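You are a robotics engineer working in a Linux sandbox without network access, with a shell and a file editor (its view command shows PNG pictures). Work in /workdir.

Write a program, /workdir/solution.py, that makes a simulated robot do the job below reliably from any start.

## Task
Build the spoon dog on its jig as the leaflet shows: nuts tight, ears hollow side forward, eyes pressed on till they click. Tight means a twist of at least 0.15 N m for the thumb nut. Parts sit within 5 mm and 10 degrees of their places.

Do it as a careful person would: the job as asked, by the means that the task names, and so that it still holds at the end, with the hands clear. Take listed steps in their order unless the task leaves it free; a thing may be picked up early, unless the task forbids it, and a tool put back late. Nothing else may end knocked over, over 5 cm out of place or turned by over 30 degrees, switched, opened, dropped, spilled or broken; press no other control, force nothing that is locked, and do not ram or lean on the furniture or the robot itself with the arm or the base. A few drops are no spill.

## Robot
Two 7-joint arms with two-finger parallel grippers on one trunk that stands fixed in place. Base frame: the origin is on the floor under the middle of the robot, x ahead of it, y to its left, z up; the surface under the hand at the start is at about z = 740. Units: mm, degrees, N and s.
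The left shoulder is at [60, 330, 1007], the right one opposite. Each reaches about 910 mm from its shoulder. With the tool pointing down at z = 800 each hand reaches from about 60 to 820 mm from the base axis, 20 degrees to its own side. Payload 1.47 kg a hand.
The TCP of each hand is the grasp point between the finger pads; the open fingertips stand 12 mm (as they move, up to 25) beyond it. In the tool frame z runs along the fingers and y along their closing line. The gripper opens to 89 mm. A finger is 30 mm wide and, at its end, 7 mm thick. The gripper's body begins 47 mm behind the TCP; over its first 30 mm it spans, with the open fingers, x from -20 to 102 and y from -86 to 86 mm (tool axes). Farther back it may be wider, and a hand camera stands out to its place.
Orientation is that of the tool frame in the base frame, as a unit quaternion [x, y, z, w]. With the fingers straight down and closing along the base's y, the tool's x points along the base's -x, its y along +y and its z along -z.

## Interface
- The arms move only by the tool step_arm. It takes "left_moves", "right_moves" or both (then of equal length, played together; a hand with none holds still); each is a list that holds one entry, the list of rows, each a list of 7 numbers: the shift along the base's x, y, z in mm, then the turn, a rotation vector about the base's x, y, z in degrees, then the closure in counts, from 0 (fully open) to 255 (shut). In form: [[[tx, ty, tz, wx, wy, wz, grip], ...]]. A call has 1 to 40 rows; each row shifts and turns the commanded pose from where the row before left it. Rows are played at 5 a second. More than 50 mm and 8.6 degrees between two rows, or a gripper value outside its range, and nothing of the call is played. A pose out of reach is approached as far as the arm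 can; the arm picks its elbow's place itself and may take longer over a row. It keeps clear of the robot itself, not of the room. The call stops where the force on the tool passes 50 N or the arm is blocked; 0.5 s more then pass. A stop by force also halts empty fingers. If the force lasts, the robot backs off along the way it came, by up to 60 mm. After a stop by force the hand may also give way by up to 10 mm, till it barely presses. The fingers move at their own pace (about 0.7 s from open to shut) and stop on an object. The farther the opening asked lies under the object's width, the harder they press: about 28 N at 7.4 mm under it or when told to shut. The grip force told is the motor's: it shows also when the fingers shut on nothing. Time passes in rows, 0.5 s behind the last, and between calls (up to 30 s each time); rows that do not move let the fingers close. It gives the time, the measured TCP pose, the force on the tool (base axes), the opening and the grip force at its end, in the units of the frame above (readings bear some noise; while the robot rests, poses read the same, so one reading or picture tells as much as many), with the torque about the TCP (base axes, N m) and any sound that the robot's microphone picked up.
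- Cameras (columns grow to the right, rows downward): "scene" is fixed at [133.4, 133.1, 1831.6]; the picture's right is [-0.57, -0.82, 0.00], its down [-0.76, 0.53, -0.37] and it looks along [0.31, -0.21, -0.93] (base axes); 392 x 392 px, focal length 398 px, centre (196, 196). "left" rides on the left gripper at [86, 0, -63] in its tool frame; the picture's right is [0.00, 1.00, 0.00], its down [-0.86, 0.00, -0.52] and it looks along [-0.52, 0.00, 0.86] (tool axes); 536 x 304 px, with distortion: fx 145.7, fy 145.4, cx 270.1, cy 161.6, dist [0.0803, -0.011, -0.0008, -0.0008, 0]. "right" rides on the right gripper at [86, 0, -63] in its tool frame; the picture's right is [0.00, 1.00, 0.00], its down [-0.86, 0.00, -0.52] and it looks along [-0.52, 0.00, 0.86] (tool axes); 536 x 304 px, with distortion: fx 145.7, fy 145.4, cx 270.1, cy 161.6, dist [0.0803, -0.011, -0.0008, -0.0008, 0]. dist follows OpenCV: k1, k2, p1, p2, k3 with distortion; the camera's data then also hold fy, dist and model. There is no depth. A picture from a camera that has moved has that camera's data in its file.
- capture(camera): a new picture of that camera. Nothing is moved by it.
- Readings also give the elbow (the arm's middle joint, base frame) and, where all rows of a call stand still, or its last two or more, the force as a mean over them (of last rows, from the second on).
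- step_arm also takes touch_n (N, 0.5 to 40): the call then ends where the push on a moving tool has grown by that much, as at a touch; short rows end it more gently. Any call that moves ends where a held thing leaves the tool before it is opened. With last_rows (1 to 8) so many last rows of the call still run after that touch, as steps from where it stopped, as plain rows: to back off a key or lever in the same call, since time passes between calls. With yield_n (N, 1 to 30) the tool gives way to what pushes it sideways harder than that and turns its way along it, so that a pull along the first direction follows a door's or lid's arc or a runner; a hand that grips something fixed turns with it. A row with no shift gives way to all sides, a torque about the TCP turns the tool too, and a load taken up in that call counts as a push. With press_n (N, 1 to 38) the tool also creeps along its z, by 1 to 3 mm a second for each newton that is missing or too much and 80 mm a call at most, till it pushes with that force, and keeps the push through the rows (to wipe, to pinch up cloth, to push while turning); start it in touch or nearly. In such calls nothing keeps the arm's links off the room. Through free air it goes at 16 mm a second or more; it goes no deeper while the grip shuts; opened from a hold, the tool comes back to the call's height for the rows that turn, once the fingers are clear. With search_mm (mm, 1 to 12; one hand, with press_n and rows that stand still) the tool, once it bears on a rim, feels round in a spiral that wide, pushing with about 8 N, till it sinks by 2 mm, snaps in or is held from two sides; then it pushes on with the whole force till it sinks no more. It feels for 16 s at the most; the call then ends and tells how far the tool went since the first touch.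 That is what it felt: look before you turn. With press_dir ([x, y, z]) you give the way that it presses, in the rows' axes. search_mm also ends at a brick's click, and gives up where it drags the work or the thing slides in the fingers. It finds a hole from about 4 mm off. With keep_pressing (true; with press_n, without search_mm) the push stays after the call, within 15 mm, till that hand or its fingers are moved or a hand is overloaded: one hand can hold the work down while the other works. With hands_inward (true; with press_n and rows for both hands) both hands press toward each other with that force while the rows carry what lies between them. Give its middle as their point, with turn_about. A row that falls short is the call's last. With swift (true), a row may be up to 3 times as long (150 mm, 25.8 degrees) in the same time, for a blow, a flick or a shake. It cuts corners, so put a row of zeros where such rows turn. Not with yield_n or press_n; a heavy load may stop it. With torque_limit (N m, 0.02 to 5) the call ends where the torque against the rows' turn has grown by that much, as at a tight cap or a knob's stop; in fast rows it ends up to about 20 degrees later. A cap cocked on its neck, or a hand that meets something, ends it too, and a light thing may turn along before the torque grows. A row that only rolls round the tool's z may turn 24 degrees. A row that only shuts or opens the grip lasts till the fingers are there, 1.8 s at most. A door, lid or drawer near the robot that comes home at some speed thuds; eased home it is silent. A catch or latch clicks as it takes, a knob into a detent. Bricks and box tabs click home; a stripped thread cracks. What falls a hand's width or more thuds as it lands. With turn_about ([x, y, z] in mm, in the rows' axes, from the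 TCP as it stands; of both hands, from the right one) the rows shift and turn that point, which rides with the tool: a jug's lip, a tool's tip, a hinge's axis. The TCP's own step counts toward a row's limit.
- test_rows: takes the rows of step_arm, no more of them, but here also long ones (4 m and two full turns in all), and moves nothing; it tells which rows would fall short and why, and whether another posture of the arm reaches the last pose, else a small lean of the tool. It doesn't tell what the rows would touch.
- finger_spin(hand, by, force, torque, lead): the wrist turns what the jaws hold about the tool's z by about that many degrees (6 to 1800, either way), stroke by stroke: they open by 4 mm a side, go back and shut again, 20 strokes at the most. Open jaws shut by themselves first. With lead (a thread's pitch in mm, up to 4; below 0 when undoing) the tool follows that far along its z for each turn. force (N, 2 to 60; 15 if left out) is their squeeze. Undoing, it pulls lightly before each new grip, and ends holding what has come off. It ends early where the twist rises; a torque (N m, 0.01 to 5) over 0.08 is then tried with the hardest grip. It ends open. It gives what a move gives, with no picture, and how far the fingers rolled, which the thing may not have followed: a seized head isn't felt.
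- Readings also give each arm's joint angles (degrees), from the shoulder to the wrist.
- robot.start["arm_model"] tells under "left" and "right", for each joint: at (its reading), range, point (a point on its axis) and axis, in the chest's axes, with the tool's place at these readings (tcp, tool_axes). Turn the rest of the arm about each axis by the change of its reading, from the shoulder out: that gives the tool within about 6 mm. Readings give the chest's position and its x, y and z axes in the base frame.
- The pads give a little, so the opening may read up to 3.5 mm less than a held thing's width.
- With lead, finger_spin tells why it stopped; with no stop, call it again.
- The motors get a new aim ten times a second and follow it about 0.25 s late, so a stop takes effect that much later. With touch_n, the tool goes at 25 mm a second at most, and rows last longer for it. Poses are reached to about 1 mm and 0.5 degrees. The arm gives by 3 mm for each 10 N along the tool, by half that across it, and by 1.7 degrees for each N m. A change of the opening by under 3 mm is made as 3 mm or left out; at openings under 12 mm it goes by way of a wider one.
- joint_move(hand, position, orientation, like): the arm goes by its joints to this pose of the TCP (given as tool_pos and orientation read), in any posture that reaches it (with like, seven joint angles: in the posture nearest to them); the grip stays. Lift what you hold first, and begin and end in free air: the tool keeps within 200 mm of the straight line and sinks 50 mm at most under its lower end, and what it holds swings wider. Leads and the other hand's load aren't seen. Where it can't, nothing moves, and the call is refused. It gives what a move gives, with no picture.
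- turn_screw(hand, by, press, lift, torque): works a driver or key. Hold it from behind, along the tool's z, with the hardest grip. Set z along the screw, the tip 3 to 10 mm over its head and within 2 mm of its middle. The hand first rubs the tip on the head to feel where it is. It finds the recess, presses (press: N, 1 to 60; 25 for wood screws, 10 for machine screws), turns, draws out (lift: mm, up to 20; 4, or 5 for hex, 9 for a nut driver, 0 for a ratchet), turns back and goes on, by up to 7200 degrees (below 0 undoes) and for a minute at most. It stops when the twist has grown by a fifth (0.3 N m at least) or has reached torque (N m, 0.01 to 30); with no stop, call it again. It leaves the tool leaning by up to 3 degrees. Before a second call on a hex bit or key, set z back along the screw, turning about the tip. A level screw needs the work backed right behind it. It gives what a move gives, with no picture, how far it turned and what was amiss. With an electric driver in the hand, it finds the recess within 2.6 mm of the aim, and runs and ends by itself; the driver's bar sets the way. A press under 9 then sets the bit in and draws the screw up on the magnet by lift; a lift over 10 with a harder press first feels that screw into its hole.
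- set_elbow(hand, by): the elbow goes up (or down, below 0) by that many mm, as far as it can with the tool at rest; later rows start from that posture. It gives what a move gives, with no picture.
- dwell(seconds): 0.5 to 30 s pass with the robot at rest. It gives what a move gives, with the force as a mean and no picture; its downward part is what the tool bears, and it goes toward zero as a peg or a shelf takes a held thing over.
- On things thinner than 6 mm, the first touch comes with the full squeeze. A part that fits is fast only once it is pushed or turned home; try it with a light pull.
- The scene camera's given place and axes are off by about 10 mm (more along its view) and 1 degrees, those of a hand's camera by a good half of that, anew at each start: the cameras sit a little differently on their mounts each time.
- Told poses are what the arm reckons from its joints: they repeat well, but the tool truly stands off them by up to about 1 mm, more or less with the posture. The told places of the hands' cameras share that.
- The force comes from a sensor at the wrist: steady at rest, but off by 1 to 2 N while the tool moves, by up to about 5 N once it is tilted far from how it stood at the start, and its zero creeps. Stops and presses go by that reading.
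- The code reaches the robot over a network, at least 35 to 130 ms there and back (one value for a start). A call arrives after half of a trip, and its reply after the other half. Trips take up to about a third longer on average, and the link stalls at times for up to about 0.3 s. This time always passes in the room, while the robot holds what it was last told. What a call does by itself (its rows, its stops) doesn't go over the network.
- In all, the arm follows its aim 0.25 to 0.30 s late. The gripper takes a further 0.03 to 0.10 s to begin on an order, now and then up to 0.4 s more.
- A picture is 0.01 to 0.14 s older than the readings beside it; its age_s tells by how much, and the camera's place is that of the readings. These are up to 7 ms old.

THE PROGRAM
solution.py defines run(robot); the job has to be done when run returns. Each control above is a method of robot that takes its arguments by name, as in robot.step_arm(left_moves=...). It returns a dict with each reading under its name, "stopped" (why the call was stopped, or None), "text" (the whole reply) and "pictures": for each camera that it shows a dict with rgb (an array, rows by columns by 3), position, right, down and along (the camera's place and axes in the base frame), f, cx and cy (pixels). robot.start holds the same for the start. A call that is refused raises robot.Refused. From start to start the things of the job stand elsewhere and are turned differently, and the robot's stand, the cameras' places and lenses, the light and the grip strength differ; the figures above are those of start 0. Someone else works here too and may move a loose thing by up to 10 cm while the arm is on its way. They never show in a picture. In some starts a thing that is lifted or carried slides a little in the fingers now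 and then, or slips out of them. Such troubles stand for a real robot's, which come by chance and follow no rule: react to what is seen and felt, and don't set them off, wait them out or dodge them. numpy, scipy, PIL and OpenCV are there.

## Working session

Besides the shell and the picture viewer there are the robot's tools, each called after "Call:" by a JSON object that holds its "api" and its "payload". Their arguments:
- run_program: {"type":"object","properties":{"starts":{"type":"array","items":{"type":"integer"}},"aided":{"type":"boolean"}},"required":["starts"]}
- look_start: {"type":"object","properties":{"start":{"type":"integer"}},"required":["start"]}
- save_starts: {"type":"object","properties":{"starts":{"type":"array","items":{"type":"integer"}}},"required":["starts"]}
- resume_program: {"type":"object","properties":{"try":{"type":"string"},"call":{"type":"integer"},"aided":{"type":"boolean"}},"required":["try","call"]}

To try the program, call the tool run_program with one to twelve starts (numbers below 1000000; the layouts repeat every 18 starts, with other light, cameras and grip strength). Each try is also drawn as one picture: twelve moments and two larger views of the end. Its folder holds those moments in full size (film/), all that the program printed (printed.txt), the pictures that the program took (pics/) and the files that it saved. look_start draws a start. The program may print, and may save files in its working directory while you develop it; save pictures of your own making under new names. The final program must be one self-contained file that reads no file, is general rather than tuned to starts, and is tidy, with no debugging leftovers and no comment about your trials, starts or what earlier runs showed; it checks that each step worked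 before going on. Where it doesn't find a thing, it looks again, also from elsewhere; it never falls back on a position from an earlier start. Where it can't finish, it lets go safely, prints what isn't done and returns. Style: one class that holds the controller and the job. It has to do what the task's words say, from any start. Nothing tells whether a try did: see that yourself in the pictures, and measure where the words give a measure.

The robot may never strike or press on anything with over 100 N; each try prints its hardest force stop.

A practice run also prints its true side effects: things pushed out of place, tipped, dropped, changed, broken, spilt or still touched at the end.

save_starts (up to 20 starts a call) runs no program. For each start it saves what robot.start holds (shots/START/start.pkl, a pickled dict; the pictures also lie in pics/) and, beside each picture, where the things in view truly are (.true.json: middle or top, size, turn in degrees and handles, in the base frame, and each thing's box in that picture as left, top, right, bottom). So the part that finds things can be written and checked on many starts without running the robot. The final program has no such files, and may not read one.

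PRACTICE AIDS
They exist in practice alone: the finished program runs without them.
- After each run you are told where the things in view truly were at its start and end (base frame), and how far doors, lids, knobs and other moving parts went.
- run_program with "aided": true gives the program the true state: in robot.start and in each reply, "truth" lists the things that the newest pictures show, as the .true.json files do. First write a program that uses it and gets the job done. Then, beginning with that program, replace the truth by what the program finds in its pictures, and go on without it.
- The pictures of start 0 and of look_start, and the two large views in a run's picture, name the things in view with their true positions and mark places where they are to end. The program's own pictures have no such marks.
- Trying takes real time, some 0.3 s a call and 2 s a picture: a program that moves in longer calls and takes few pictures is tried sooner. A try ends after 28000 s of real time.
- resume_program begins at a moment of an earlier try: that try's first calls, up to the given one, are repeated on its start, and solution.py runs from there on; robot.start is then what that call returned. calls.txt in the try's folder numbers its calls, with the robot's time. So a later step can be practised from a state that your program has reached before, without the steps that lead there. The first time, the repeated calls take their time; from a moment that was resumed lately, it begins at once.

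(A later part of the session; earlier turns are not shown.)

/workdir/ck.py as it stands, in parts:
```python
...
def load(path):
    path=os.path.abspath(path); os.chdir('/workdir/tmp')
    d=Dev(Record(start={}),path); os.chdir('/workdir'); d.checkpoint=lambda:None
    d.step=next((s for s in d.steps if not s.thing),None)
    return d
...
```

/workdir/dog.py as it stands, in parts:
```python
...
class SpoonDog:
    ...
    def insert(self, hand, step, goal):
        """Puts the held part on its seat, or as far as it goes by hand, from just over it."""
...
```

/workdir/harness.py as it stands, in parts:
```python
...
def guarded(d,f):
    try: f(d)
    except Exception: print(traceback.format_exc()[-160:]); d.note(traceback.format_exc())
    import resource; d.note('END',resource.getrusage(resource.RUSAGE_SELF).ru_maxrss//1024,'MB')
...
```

```bash
cd /workdir && W=190 X="agree\|elbow\|route\|board\|watch" ./lg 036_start58 0 40
```

```text
[695 p0] ===== neck nut
[695 p0] nudge nut left 1.49 [-0.0 -54.0 0.0] z [0.0 -0.0 -1.0] x [0.2 1.0 0.0]
[702 p3] locate nut 0.60 was 0.62 [-0.4 -1.5 -0.2 -0.2 0.3 0.3]
[706 p3]   at start False [-0.0 -1.0 -0.4]
[707 p3]   pushed [0.6 -60.0 -0.4] [-0.4 0.7 0.2]
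[710 p3] TROUBLE the nut had to be pushed from where it lay
[710 p3] tight left 5.44 [0.0 56.0] 535.77
[720 p7] found ((nut 0.68 [680 20.0 749]))
[727 p10] closely nut 0.68 0.68 [680 20.1 749] up [0.0 -0.0 1.0] moved 0.78
[727 p10]    truth [-1.0 -0.9 0.0] tilt 0.09 0
[727 p10] way nut right set down 6.54 width 23.00 tip [0.0 1.0 9.4] z [0.0 0.3 -1.0] leans (15 15)
[737 p13] locate nut 0.60 was 0.68 [-0.8 0.5 -0.3 -0.1 0.0 -0.4]
[739 p13] at grasp nut [-0.4 0.3 -0.2]
[740 p13] closed 23.50 for 23.00 (-0.40 0.50 1.80)
[740 p13] lift 1 0.17 5.84 12.00
[741 p13] way nut right set down 6.03 width 23.00 tip [-0.0 1.8 9.9] z [-0.0 0.3 -1.0] leans (15)
[751 p16] in hand nut 0 0 0.64 166 [1.8 -0.0 -1.4] [-0.0 0.4 -0.0]
[751 p16]    truth [0.3 0.2 1.2] tilt 0.50 0
[753 p16] set down nut [0.2 0.5 0.4]
[755 p16] way nut left mount 2.89 width 23.00 tip [0.0 -0.0 12.3] z [0.0 -0.0 -1.0] leans (0 0)
[763 p19] locate nut 0.72 was 0.68 [1.6 0.1 -2.2 -0.1 -0.0 -1.4]
[765 p19] at grasp nut [-0.4 0.5 0.0]
[766 p19] closed 23.50 for 23.00 (-0.30 0.60 0.30)
[766 p19] lift 0 7.25 7.25 12.00
[767 p19] --- mount
[775 p22] align spine 0.56 426 [-0.5 1.3 -0.7 0.0 0.0 0.3]
[785 p24] in hand nut 0 0 0.68 352 [-0.6 0.0 0.1] [-0.4 -1.0 0.1]
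[785 p24]    truth [0.6 -1.5 -0.4] tilt 1.43 1
[788 p24]   peck [0.0 5.0] [-0.5 5.1 10.5]
[790 p24]   peck [0.0 0.0] [0.0 -0.4 7.5]
[790 p24]   in after 1 neck nut [0.0 -0.4 7.5]
[793 p24]   thread True 0.00 0.13
[794 p24] spin 1130.00 [620 257 937]
[795 p24] stopped finger_spin the twist at the wrist rose to the torque asked for
[795 p24] spin 953.00 [620 256 935]
[801 p26] inspect neck nut 0.73 211 [-1.6 -0.4 1.4] [-1.2 1.6 -0.6]
[801 p26] END 371 MB
```

```bash
cd /workdir && grep -n -B4 -A3 "the eye slipped" runs/035_start54/log.txt | sed 's/ t[0-9]* c[0-9]*//' | cut -c1-150; ls runs/035_start54/*.pkl | sed 's#runs/035_start54/c##g;s/.pkl//' | sort -n | tail -12 | tr '\n' ' '; echo; grep -n "=====\|closely" runs/035_start55/log.txt | tail -4 | cut -c1-120; ls runs/035_start55/*.pkl | sed 's#runs/035_start55/c##g;s/.pkl//' | sort -n | tail -42 | head -14| tr '\n' ' '
```

```text
398-[775 p222] at grasp eye [0.2 0.1 0.0]
399-[776 p222] closed 11.50 for 11.60 (0.10 -0.50 0.70)
400-[776 p222] lift 0 7.25 7.25 12.00
401-[777 p222] --- mount
402:[779 p222] TROUBLE the eye slipped out of the fingers
403-[787 p226] board spoon board 0.26 0.68 0.72
404-[787 p226] board fittings board 4.87 0.43 0.57
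405-[787 p226] found ()
577 608 620 644 658 670 682 721 732 767 777 860 
414:[846 t2014 c208 p247] ===== neck nut
440:[889 t2236 c212 p257] ===== left eye
465:[933 t2322 c216 p267] ===== right eye
1048:[1945 t4343 c449 p438] closely eye 0.48 0.85 [310 127 746] up [0.1 -0.4 -0.9] moved 9.89
1013 1054 1067 1081 1095 1107 1151 1190 1203 1217 1234 1244 1284 1324 
```

```bash
cd /workdir && export OPENBLAS_NUM_THREADS=1 OMP_NUM_THREADS=1 && cat > tmp/multi.sh <<'E'
#!/bin/bash
# multi.sh "[('RUN/cN',steps,dropheld),...]" : stub that picks the checkpoint by the clock
cat > /workdir/solution.py <<EOT
import sys,pickle
sys.path.insert(0,'/workdir'); sys.path.insert(0,'/workdir/tmp')
CASES=$1
def run(robot):
    from harness import Dev,guarded
    import x6
    ck,n,drop=min(CASES,key=lambda c:abs(pickle.load(open('/workdir/runs/'+c[0]+'.pkl','rb'))['readings']['clock']-robot.start['clock']))
    d=Dev(robot,'/workdir/runs/'+ck+'.pkl')
    for h,t in d.held.items():
        if t and drop: d.things.remove(t); d.held[h]=None
    guarded(d,lambda d:x6.go(d,n))
EOT
E
bash tmp/multi.sh "[('035_start54/c777',1,True),('035_start59/c915',2,False),('035_start55/c933',1,False)]"; ./py - <<'E'
import pickle
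for c in ('035_start54/c777','035_start59/c915','035_start55/c933'):
    k=pickle.load(open('runs/'+c+'.pkl','rb')); print(c,k['readings']['clock'],[i for i,x in enumerate(k['done']) if x is None])
E
```

```text
035_start54/c777 1953.1 [14, 15, 16]
035_start59/c915 2292.7 [16]
035_start55/c933 2322.1 [14, 15, 16]
```

Call:
{"api": "resume_program", "payload": {"try": "035_start59", "call": 915, "aided": true}}

```text
start 59: the program ran to its end; ended at 2776 s after 195 calls; force stops 0; side effects: none; picture: runs/037_start59/film.png
truly, at the start (base frame, mm): spoon spine middle [548.0, 147.0, 791.0], turned 137.0 degrees; spoon tongue middle [514.0, 333.0, 768.0], turned -91.0 degrees; spoon skull middle [419.0, 321.0, 779.0], turned -91.0 degrees; right hind leg middle [545.0, -189.0, 791.0], turned -3.0 degrees; left hind leg middle [563.0, -347.0, 795.0], turned 95.0 degrees; right front leg middle [765.0, -369.0, 791.0], turned -125.0 degrees; left front leg middle [732.0, -249.0, 795.0], turned -30.0 degrees; spoon ear middle [450.0, -175.0, 780.0], turned -90.0 degrees; spoon ear middle [450.0, -225.0, 780.0], turned -90.0 degrees; spoon tail middle [450.0, -286.0, 793.0], turned -90.0 degrees; spacer ring middle [450.0, -330.0, 759.0], turned -90.0 degrees; spacer ring middle [450.0, -375.0, 759.0], turned -90.0 degrees; thumb nut middle [585.0, 9.0, 761.0], turned 54.0 degrees; thumb nut middle [626.0, -87.0, 761.0], turned 87.0 degrees; thumb nut middle [537.0, -125.0, 749.0], turned 127.0 degrees; bead eye middle [407.0, -57.0, 746.0], turned 130.0 degrees
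truly, at the end (base frame, mm): spoon spine middle [570.0, 55.0, 869.0], turned -90.0 degrees; spoon tongue middle [572.0, 162.0, 884.0], turned -91.0 degrees; spoon skull middle [571.0, 145.0, 895.0], turned -91.0 degrees; right hind leg middle [591.0, -27.0, 803.0], turned -87.0 degrees; left hind leg middle [549.0, -28.0, 807.0], turned -92.0 degrees; right front leg middle [592.0, 86.0, 803.0], turned -88.0 degrees; left front leg middle [550.0, 86.0, 807.0], turned -92.0 degrees; spoon ear middle [587.0, 129.0, 922.0], turned -91.0 degrees; spoon ear middle [555.0, 130.0, 922.0], turned -92.0 degrees; spoon tail middle [570.0, -83.0, 886.0], turned -90.0 degrees; spacer ring middle [569.0, -47.0, 865.0], turned 122.0 degrees; spacer ring middle [570.0, 53.0, 865.0], turned 89.0 degrees; thumb nut middle [570.0, 53.0, 877.0], turned 25.0 degrees; thumb nut middle [570.0, -47.0, 877.0], turned -180.0 degrees; thumb nut middle [571.0, 107.0, 907.0], turned 89.0 degrees; bead eye middle [580.0, 155.0, 904.0], turned -126.0 degrees
At the right ear: the ear had to be pushed from where it lay.
At the right ear: the fingers met something at the ear.
At the right ear: the ear had to be pushed from where it lay.
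At the right ear: the ear had to be pushed from where it lay.
```

Call:
{"api": "resume_program", "payload": {"try": "035_start54", "call": 779, "aided": true}}

```text
start 54: the program ran to its end; ended at 2400 s after 199 calls; force stops 0; side effects: sd eye1 is still touched; picture: runs/038_start54/film.png
truly, at the start (base frame, mm): spoon spine middle [432.0, 186.0, 759.0], turned 30.0 degrees; spoon tongue middle [475.0, 340.0, 768.0], turned -86.0 degrees; spoon skull middle [381.0, 321.0, 779.0], turned -86.0 degrees; right hind leg middle [489.0, -249.0, 791.0], turned -95.0 degrees; left hind leg middle [714.0, -357.0, 795.0], turned -82.0 degrees; right front leg middle [597.0, -240.0, 791.0], turned -97.0 degrees; left front leg middle [497.0, -359.0, 795.0], turned 66.0 degrees; spoon ear middle [400.0, -175.0, 780.0], turned -90.0 degrees; spoon ear middle [400.0, -225.0, 780.0], turned -90.0 degrees; spoon tail middle [400.0, -286.0, 793.0], turned -90.0 degrees; spacer ring middle [400.0, -330.0, 759.0], turned -90.0 degrees; spacer ring middle [400.0, -375.0, 759.0], turned -90.0 degrees; thumb nut middle [600.0, -164.0, 749.0], turned -92.0 degrees; thumb nut middle [282.0, -371.0, 749.0], turned 163.0 degrees; thumb nut middle [605.0, -383.0, 749.0], turned 87.0 degrees; bead eye middle [411.0, -98.0, 746.0], turned -42.0 degrees
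truly, at the end (base frame, mm): spoon spine middle [520.0, 54.0, 869.0], turned -90.0 degrees; right hind leg middle [542.0, -29.0, 803.0], turned -88.0 degrees; left hind leg middle [499.0, -29.0, 807.0], turned -90.0 degrees; right front leg middle [541.0, 85.0, 803.0], turned -89.0 degrees; left front leg middle [496.0, 83.0, 807.0], turned -85.0 degrees; spoon ear middle [397.0, -177.0, 780.0], turned -90.0 degrees; spoon ear middle [400.0, -227.0, 780.0], turned -90.0 degrees; spoon tail middle [523.0, -84.0, 886.0], turned -90.0 degrees; spacer ring middle [521.0, -47.0, 865.0], turned -71.0 degrees; spacer ring middle [521.0, 53.0, 865.0], turned -86.0 degrees; thumb nut middle [520.0, 53.0, 877.0], turned -38.0 degrees; thumb nut middle [520.0, -47.0, 877.0], turned -19.0 degrees; bead eye middle [354.0, 472.0, 1123.0], turned 175.0 degrees; dog leaflet middle [749.0, 40.0, 873.0], turned -90.0 degrees; fittings board middle [370.0, -272.0, 750.0], turned -90.0 degrees; spoon board middle [474.0, 357.0, 768.0], turned -86.0 degrees
At the right eye: no eye is to be seen.
At the right eye: no eye is to be seen.
At the right eye: no eye is to be seen.
```

```bash
cd /workdir; ls runs | tail -3
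```

```text
036_start58
037_start59
038_start54
```

```bash
cd /workdir && ls && mkdir -p bak/src_ctx11a && cp src/*.py bak/src_ctx11a/
```

```text
__pycache__
bak
build.py
ck.py
cl
dev.py
dog.py
ed.py
final.py
harness.py
kin.py
lg
lib.py
mock.py
pics
py
rs
runs
shots
solution.py
src
start0
stat.py
tmp
```

```bash
cd /workdir && W=190 X="agree\|elbow\|route\|board\|watch" ./lg 038_start54 0 80; wc -l src/*.py
```

```text
[777 p0] ===== right eye
[788 p4] found ((eye 0.42 [543 -62.0 759]))
[798 p7] closely eye 0.42 0.21 [544 -59.8 759] up [-0.0 -0.2 -1.0] moved 8.80
[798 p7]    truth [30.1 -215 -145] tilt 169.05 0
[798 p7] TROUBLE no eye is to be seen
[813 p11] found ()
[846 p23] found ()
[875 p32] found ()
[904 p41] found ()
[904 p41] TROUBLE no eye is to be seen
[913 p45] found ()
[913 p45] tight left -0.72 [0.0 21.7] 325.89
[939 p57] found ()
[957 p66] found ()
[976 p75] found ()
[976 p75] TROUBLE no eye is to be seen
[976 p75] STOPPED Traceback (most recent call last):
[976 p75] END 212 MB
    81 src/a_head.py
   103 src/b_mesh.py
   177 src/c_hand.py
   215 src/d_models.py
   297 src/e_fit.py
   458 src/f_find.py
   177 src/g_grasp.py
   530 src/h_robot.py
   278 src/i_plan.py
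   623 src/j_job.py
  2939 total
```

```bash
cd /workdir && cat src/j_job.py | sed -n 1,330p
```

```text
    # ------------------------------------------------------------ taking and leaving things

    def side_views(self, hand, base, away):
        """Two tool poses beside the given one that show what is before the fingers from different sides."""
        offsets = np.array(list(itertools.product((-50, -25, 0), (-45, -25, 0, 25, 45), (0, 25, 55))), float)
        moves = offsets @ np.array([base[:3, 0], base[:3, 1], away])
        tools = np.array([shift(move * share) @ base for move in moves for share in (0.25, 0.5, 0.75, 1)] + [base])
        clear = self.tool_room(hand, tools)
        joints, awkward = inverse(self.arms[hand], np.concatenate([tools[3::4], [base]]))
        fine = (clear[:-1].reshape(-1, 4).min(1) > min(12, clear[-1] - 2)) & np.isfinite(awkward[:-1])
        fine &= np.abs(joints[:-1] - joints[-1]).max(1) < 60
        if not fine.any():
            return base, base
        return [tools[3::4][np.where(fine, offsets @ [-0.6, side, -0.4], -np.inf).argmax()] for side in (1, -1)]

    def come_up_to(self, hand, target, away, short):
        """Brings the tool to that many mm short of a pose, by way of places that show it from different sides.
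        Returns the pictures from these places."""
        near, base = shift(away * short) @ target, shift(away * (short + 25)) @ target
        if np.isinf(inverse(self.arms[hand], base[None])[1][0]):
            base = near
        first, second = self.side_views(hand, base, away)
        self.travel(hand, first, 2)
        pictures = [self.picture(hand)]
        for way in ((base, second), (base, near)):
            self.line(hand, *way, stride=20.0, rest=2)
            pictures.append(self.picture(hand))
        return pictures

    def beside(self, thing):
        """All else that may hide a thing from a camera, the fingers that hold something included."""
        fingers = [make_thing(make_kind("fingers", finger_mesh(self.gap(hand)), 9.0), self.tool(hand))
                   for hand in HANDS if self.held[hand]]
        return [each for each in self.things if each is not thing] + fingers

    def locate(self, pictures, thing, T):
        """The pose, near the given one, that a loose or held thing has in close pictures."""
        seen = make_thing(thing.kind, T)
        level = stands(seen) and not self.holder(thing)
        doubt = np.array([2.5, 2.5, 1.5, *((0.4, 0.4, 2.5) if level else (3, 3, 4))])
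        if len(thing.likes) > 1 and not level:
            doubt[3:] = 8
        score = fit(pictures, seen, doubt, self.beside(thing), rounds=4)
        self.note("locate", thing.name, score, "was", thing.score, untwist(inv(T) @ seen.pose) * [1, 1, 1, 57.3, 57.3, 57.3])
        if score < min(0.33, 0.6 * thing.score):
            raise Lost(thing, f"the {thing.name} isn't where it was")
        if len(thing.likes) > 1:
            lean = Rotation.align_vectors(seen.pose[:3, 2], T[:3, 2])[0].as_matrix()
            return pose(lean @ T[:3, :3], middle_of(seen)) @ shift(-thing.middle)
        return seen.pose

    def take(self, thing, way, T):
        """Closes a hand on a thing that has about that pose."""
        hand, giver, tip = way.hand, self.holder(thing), finger_tip(way.width)
        self.set_gap(hand, opening(way.width))
        points = apply(inv(way.tool), thing.points)
        depth = tip - points[(np.abs(points[:, 0]) < 20) & (np.abs(points[:, 1]) < way.width / 2 + 12), 2].min()
        short = min(depth, 40) + 10
        T = self.locate(self.come_up_to(hand, T @ way.tool, -(T @ way.tool)[:3, 2], short), thing, T)
        target = over_floor(T @ way.tool, way.width, self.things) if way.low else T @ way.tool
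        if not giver:
            thing.pose, near = T, around(self.obstacles(hand, thing), target[:3, 3])
            if self.room(target[None], opening(way.width), near)[0] < -1.5:
                raise Trouble(f"no room for the fingers at the {thing.name}")
        self.line(hand, target @ shift(0, 0, 5 - short), stride=5.0)
        if way.low:
            self.feel(hand, target @ shift(0, 0, 5), 3.0, 1.5)
        else:
            self.feel(hand, target, 5.0, 4.0)
        self.note("at grasp", thing.name, (inv(target) @ self.tool(hand))[:3, 3])
        if (inv(target) @ self.tool(hand))[2, 3] < -2.5:
            self.line(hand, self.tool(hand) @ shift(0, 0, -short))
            raise Lost(thing, f"the fingers met something at the {thing.name}")
        self.set_gap(hand, 0.0)
        self.note("closed", self.gap(hand), "for", way.width, self.readings[hand + "_ft_force"])
        least = way.width - 4.5 if len(thing.likes) > 1 and way.then != "put down" else 0.8
        if not least < self.gap(hand) < way.width + 3.2:
            self.let_go(hand, short, way.width)
            raise Lost(thing, f"the fingers didn't close on the {thing.name}")
        in_hand = inv(self.tool(hand)) @ T
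        thing.in_hand = shift(0, -apply(in_hand, way.centre)[1], 0) @ in_hand
        width = thing.width if giver else None
        thing.width, thing.centre, thing.gap, thing.misses = way.width, way.centre, self.gap(hand), 0
        self.held[hand], thing.pose, thing.down = thing, self.tool(hand) @ thing.in_hand, -self.tool(hand)[2, :3]
        if giver:
            self.let_go(giver, 50, width)

    def let_go(self, hand, distance, width):
        """Opens the fingers and draws them back."""
        self.held[hand] = None
        self.set_gap(hand, opening(width))
        backs = [self.tool(hand) @ shift(0, 0, -length) for length in (distance, distance / 2, 12)]
        reached = np.isfinite(inverse(self.arms[hand], np.array(backs), self.joints(hand))[1])
        self.line(hand, backs[reached.argmax() if reached.any() else -1], stride=8.0)

    def lift(self, hand):
        """Raises what a hand has just taken: straight out of a rest, else slantwise away from what is near it."""
        thing = self.held[hand]
        ways = [Z] + [unit(turn(Z, yaw)[:3, 0] + rise * Z) for rise in (1.2, 0.4) for yaw in range(0, 360, 45)]
        lengths = (8, 13, 18, 24, 30, 37, 45)[2 * thing.racked:]
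        tools = np.array([shift(way * length) @ self.tool(hand) for way in ways for length in lengths])
        clear = self.tool_room(hand, tools).reshape(len(ways), -1).clip(None, 12)
        free = clear[0].min() > 6 and clear[0, 2:].min() > 10
        worth = clear.min(1) + 0.4 * clear[:, -1] + 2 * (np.arange(len(ways)) == 0)
        best = 0 if free or thing.racked else worth.argmax()
        self.note("lift", best, clear[0].min(), clear[best].min(), clear[best, -1])
        thing.racked = False
        self.line(hand, shift(ways[best] * (18 if free else 45)) @ self.tool(hand), stride=6.0)

    def watch(self, hand):
        """The other hand's pictures of what a hand holds, from sides square to its own camera's."""
        thing, pictures = self.held[hand], []
        points = apply(thing.in_hand, thinned(thing.points, thing.radius))
        sides_seen = [unit((self.tool(hand) @ MOUNT)[:3, 3] - middle_of(thing))]

        def dislike(tools, sides):
            eyes = (inv(self.tool(hand)) @ tools @ MOUNT)[:, None, None, :3, 3]
            sights = points[:, None] + unit(eyes - points[:, None]) * np.vstack([5, 12, 22, 35, 55, 80, 110])
            screened = hand_distance(sights.reshape(-1, 3), self.gap(hand)).reshape(sights.shape[:3]).min(2) < 0
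            return 6 * screened.mean(1) + 5 * ((sides @ np.transpose(sides_seen)) ** 2).sum(1)

        self.set_gap(other(hand), 60.0)
        for _ in range(2):
            with contextlib.suppress(Blocked):
                pictures.append(self.look_at(other(hand), middle_of(thing), 115 + 0.6 * thing.radius, dislike))
                sides_seen.append(unit(camera(pictures[-1])[:3, 3] - middle_of(thing)))
                self.note("watch", sides_seen[-1] * 10, norm(camera(pictures[-1])[:3, 3] - middle_of(thing)), "own", sides_seen[0] * 10)
        self.park(other(hand))
        return pictures

    def measure_hold(self, hand, own, watched):
        """Fits the pose that a thing has in the hand, where it may have slid, to that hand's own pictures and the
        other hand's; returns how far it was off."""
        thing, tool = self.held[hand], self.tool(hand)
        pictures = [Record(**{**vars(picture), "told": tool, "load": picture.load[:0]}) for picture in own] + watched
        axes, others = tool @ shift(apply(thing.in_hand, thing.centre)), self.beside(thing)

        def refit(T, doubt=(0.8, 0.5, 0.8, 1.5, 2, 1.5)):
            guess = make_thing(thing.kind, T)
            guess.score = fit(pictures, guess, np.array(doubt), others, axes, rounds=4)
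            return guess

        seen = refit(thing.pose)
        self.note("  first fit", seen.score)
        for drop, swing in sorted(itertools.product((0, 7, 14, 21), (0, -10, 10, -20, 20, -30, 30)), key=norm):
            slide = shift(drop * thing.down) @ turn(Y, np.degrees(swing / max(thing.radius, 40)))
            guess = refit(axes @ slide @ inv(axes) @ thing.pose, (1.5, 0.6, 3, 2.5, 7 if thing.radius > 12 else 3, 4))
            if guess.score > max((1.3 if swing else 1.1) * seen.score, seen.score + max(guess.marks, 25) ** -0.5):
                seen = refit(guess.pose)
            if seen.score > 0.5 or not watched:
                break
        change = apart(thing.kind, seen.pose, thing.pose)
        self.note("in hand", thing.name, drop, swing, seen.score, seen.marks,
                  apply(inv(tool) @ seen.pose, thing.centre) - apply(thing.in_hand, thing.centre), untwist(inv(tool) @ seen.pose @ inv(thing.in_hand))[3:] * 57.3)
        if seen.score < 0.3:
            thing.misses += 1
            raise Trouble(f"the {thing.name} can't be made out in the fingers")
        thing.pose, thing.in_hand = seen.pose, inv(tool) @ seen.pose
        thing.misses += 0.4 * (change > 3)
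        return change

    def set_aside(self, hand, goal):
        """Sets what a hand holds down on the table, from a little above."""
        thing = self.held[hand]
        target = goal @ inv(thing.in_hand)
        self.line(hand, shift(0, 0, 12) @ target, stride=6.0)
        self.feel(hand, shift(0, 0, -4) @ target, 3.0, 1.5)
        self.note("set down", thing.name, (inv(goal) @ thing.pose)[:3, 3])
        self.let_go(hand, 40, thing.width)
        if thing.misses or not (stands(thing) and thing.pose[2, 2] > 0):
            self.look_closely(thing)

    def put_down(self, hand):
        """Feels what a hand holds down onto the table, however it may sit in the fingers."""
        thing = self.held[hand]
        self.park(other(hand))
        turns = np.array([facing((0, 0, 0), 0, lean) @ turn(Z, roll) for lean in (0, 25, 50)
                          for roll in range(0, 360, 90 if lean else 360)])
        riding = np.concatenate([apply(thing.in_hand, thing.points), hand_points(round(self.gap(hand)))])
        turns[:, 2, 3] = 30 - apply(turns, riding)[..., 2].min(1)
        points = thinned(self.obstacles(hand, with_other=False), 8.0)
        for goals in self.places_aside(thing, turns @ thing.in_hand):
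            tools = goals @ inv(thing.in_hand)
            cost = self.posture_cost(hand, tools, points)[0] + apply(goals, thing.middle[None])[:, 0, 2] / 6
            cost[(self.tool_room(hand, tools) < 10) | (self.tool_room(hand, shift(0, 0, -22) @ tools) < 5)] = np.inf
            if np.isfinite(cost).any():
                self.travel(hand, tools[cost.argmin()])
                self.feel(hand, shift(0, 0, -60) @ self.tool(hand), 3.0, 3.0)
                return self.let_go(hand, 60, thing.width + 15)
        raise Trouble(f"no room to put the {thing.name} down")

    def shake_out(self, hand):
        """Opens shut fingers low over the table: a small thing that has slipped may lie behind their pads."""
        self.held[hand] = thing = make_thing(EYE, self.tool(hand))
        thing.in_hand, thing.gap, thing.width = shift(0, 0, finger_tip(0) - 12), 0.0, 60.0
        try:
            self.put_down(hand)
        finally:
            self.held[hand] = None

    def nudge(self, way):
        """Pushes a thing along the floor with the shut fingers' tips."""
        hand, thing = way.hand, way.thing
        self.note("nudge", thing.name, hand, way.cost, way.move, "z", way.start[:3, 2], "x", way.start[:3, 0])
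        self.set_gap(hand, 0.0)
        seen = self.locate(self.come_up_to(hand, way.start, -way.start[:3, 2], 30), thing, thing.pose)
        start = shift(((apply(seen, thing.middle) - middle_of(thing)) * [1, 1, 0]).clip(-2, 2)) @ way.start
        self.line(hand, start @ shift(0, 0, -22), stride=5.0)
        if not self.feel(hand, start @ shift(0, 0, -4), 3.0, 3.0):
            met = self.feel(hand, shift(0, 0, -2.5) @ start, 3.0, 1.0)
            start = shift(0, 0, 1.5) @ self.tool(hand) if met else start
            self.line(hand, start, stride=1.0)
            self.note("  at start", met, self.tool(hand)[:3, 3] - way.start[:3, 3])
            self.feel(hand, shift(way.push) @ start, 4.0, 3.0)
            self.note("  pushed", self.tool(hand)[:3, 3] - start[:3, 3], self.force(hand))
            thing.pose = shift(self.tool(hand)[:3, 3] - start[:3, 3]) @ thing.pose
            self.feel(hand, start, 4.0, 4.0)
        self.line(hand, self.tool(hand) @ shift(0, 0, -45), stride=6.0)
        self.set_gap(hand, 6.0)
        raise Lost(thing, f"the {thing.name} had to be pushed from where it lay")

    def carry_out(self, way):
        """Does the next move of a plan: pushes its thing, takes it, sets it down or passes it on."""
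        hand, thing = way.hand, way.thing
        if way.then == "nudge":
            self.park(other(hand))
            return self.nudge(way)
        self.note("way", thing.name, hand, way.then, way.cost, "width", way.width, "tip", apply(way.tool, finger_tip(way.width) * Z),
                  "z", way.tool[:3, 2], "leans", [round(angle((T @ way.tool)[:3, 2], -Z)) for T in way.poses])
        self.park(other(hand))
        if not self.held[hand]:
            self.take(thing, way, way.poses[0])
            thing.misses = MOST_MISSES * (way.then == "put down")
            return self.lift(hand)
        halt = way.meeting if way.then == "pass" else shift(0, 0, 30) @ way.poses[-1]
        self.travel(hand, halt @ inv(thing.in_hand), 2)
        if self.measure_hold(hand, [self.picture(hand)], self.watch(hand)) > 3:
            return
        if way.then == "pass":
            self.take(thing, way.taker, thing.pose)
        else:
            self.set_aside(hand, way.poses[-1])

    # ------------------------------------------------------------ mounting

    def align(self, pictures, support):
        """Fits the pose that a support has for the hand that took the pictures, and carries the dog along."""
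        before, turns = support.pose, [1.0, 1.0, 3.0]
        if support.kind is not SKULL:
            support.pose = pose(self.jig.pose[:3, :3], middle_of(support)) @ shift(-support.middle)
            turns = [0.03, 0.03, 0.1]
        score = fit(pictures, support, np.array([1.8, 1.8, 1.2, *turns]),
                    [each for each in self.things if each not in self.held.values()], rounds=4)
        change = shift(middle_of(support) - apply(before, support.middle))
        self.note("align", support.name, score, support.marks, untwist(inv(before) @ support.pose) * [1, 1, 1, 57.3, 57.3, 57.3])
        if score < 0.22:
            support.pose = before
            raise Trouble(f"the {support.name} isn't as it should be")
        for thing in self.things:
            if thing is not support and support.kind is not SKULL and (thing.placed or thing is self.jig):
                thing.pose = change @ thing.pose

    def agree_on(self, pictures, support):
        """Shifts pictures so that they show a support where it is known to be."""
        for picture in pictures:
            seen = make_thing(support.kind, support.pose)
            score = fit([picture], seen, np.array([1.2, 1.2, 1.2, 0.02, 0.02, 0.02]), self.beside(support))
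            self.note("  agree", score, seen.marks, middle_of(support) - middle_of(seen))
            if score > 0.25:
                picture.told = shift(middle_of(support) - middle_of(seen)) @ picture.told
        return pictures

    def press(self, hand, force, rows=9, aside=(0, 0)):
        """Pushes down with that force, aslant by as much as the arm gives outward under it, and moves aside."""
        outward = unit((self.tool(hand)[:3, 3] - self.arms[hand].point[0]) * [1, 1, 0])
        self.play(hand, [[*np.divide(aside, 3), 0, 0, 0, 0, self.grip[hand]]] * 3 + self.still(hand, rows - 3),
                  press_n=force, press_dir=unit(-Z - 0.26 * outward).tolist())

    def off_seat(self, hand, goal):
        return self.held[hand].pose[:3, 3] - goal[:3, 3]

    def peck(self, hand, step, goal, spot):
        """Lowers the held part over a spot near its seat till it touches or is well in. Tells where it then is."""
        off = self.off_seat(hand, goal)
        rise = max(step.entry + 3.5 - off[2], 4.0 * (off[2] < step.entry + 1.5))
        moves = [(0, 0, rise / 2), (0, 0, rise / 2), (*(spot - off[:2]), 0), (0, 0, 0)]
        self.play(hand, [[*move, 0, 0, 0, self.grip[hand]] for move in moves])
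        self.feel(hand, shift(0, 0, step.inside - 4.5 - self.off_seat(hand, goal)[2]) @ self.tool(hand), 3.0, 1.0)
        self.note("  peck", spot, self.off_seat(hand, goal))
        return self.off_seat(hand, goal)

    def find_way_in(self, hand, step, goal):
        """Pecks about over a seat till the held part goes in. A shallow seat is told by the height of its rim."""
        inside, tries = step.inside, []
        if step.finish != "rest":
            aside, sink = {"click": (4.0, 2.5), "screw": (5.0, 1.5)}[step.finish]
            inside = self.peck(hand, step, goal, np.array([0.0, aside]))[2] - sink
        reach = step.play + min(1.6 + 0.8 * self.held[hand].misses, 2.4)
        for _ in range(12):
            tries.append(self.peck(hand, step, goal, likeliest_hole(np.array(tries), step.play, reach)))
            if tries[-1][2] < inside:
                self.note("  in after", len(tries), step.name, tries[-1])
                return True
        return False

    def lower(self, hand, step, goal):
        """Lowers a part that has gone in onto its seat, working it free where it catches. Tells if it got there,
        or so near that it settles by itself."""
        near, deep = 4.5 if step.kind is TONGUE else 2.8, 5.5 if step.kind is TAIL else 2.8
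        for force in (3, 4, 6, 8, 4, 6, 8):
            before = self.off_seat(hand, goal)[2]
            met = self.feel(hand, shift(0, 0, -before - deep - 1) @ self.tool(hand), force, 2.0 if before > 8 else 1.0)
            short = self.off_seat(hand, goal)[2]
            self.note("  down", self.off_seat(hand, goal), met, self.readings[hand + "_ft_force"])
            if not met or short < 1.5 or short < near and before - short < 0.4:
                break
            if force == 8:
                self.play(hand, self.still(hand, 3), press_n=7, search_mm=2, press_dir=[0, 0, -1])
                self.note("  search", self.off_seat(hand, goal))
                self.press(hand, 1, 6)
        return -deep < self.off_seat(hand, goal)[2] < near

    def start_thread(self, hand, hanging):
        """Turns a nut on its stud's tip and tells by a light pull whether the thread has caught: the pull is
        stopped, or the dog's weight is added to the force that the nut gave when it hung free."""
        tool, axis = self.tool(hand), shift(middle_of(self.held[hand]))
        turns = (25, 50, 75, 50, 25, 0) if self.joints(hand)[6] < -90 else (-25, -50, -75)
        tools = [axis @ turn(Z, degrees) @ inv(axis) @ tool for degrees in turns]
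        self.play(hand, rows_along([tool, *tools], self.grip[hand], 2.0) + self.still(hand))
```

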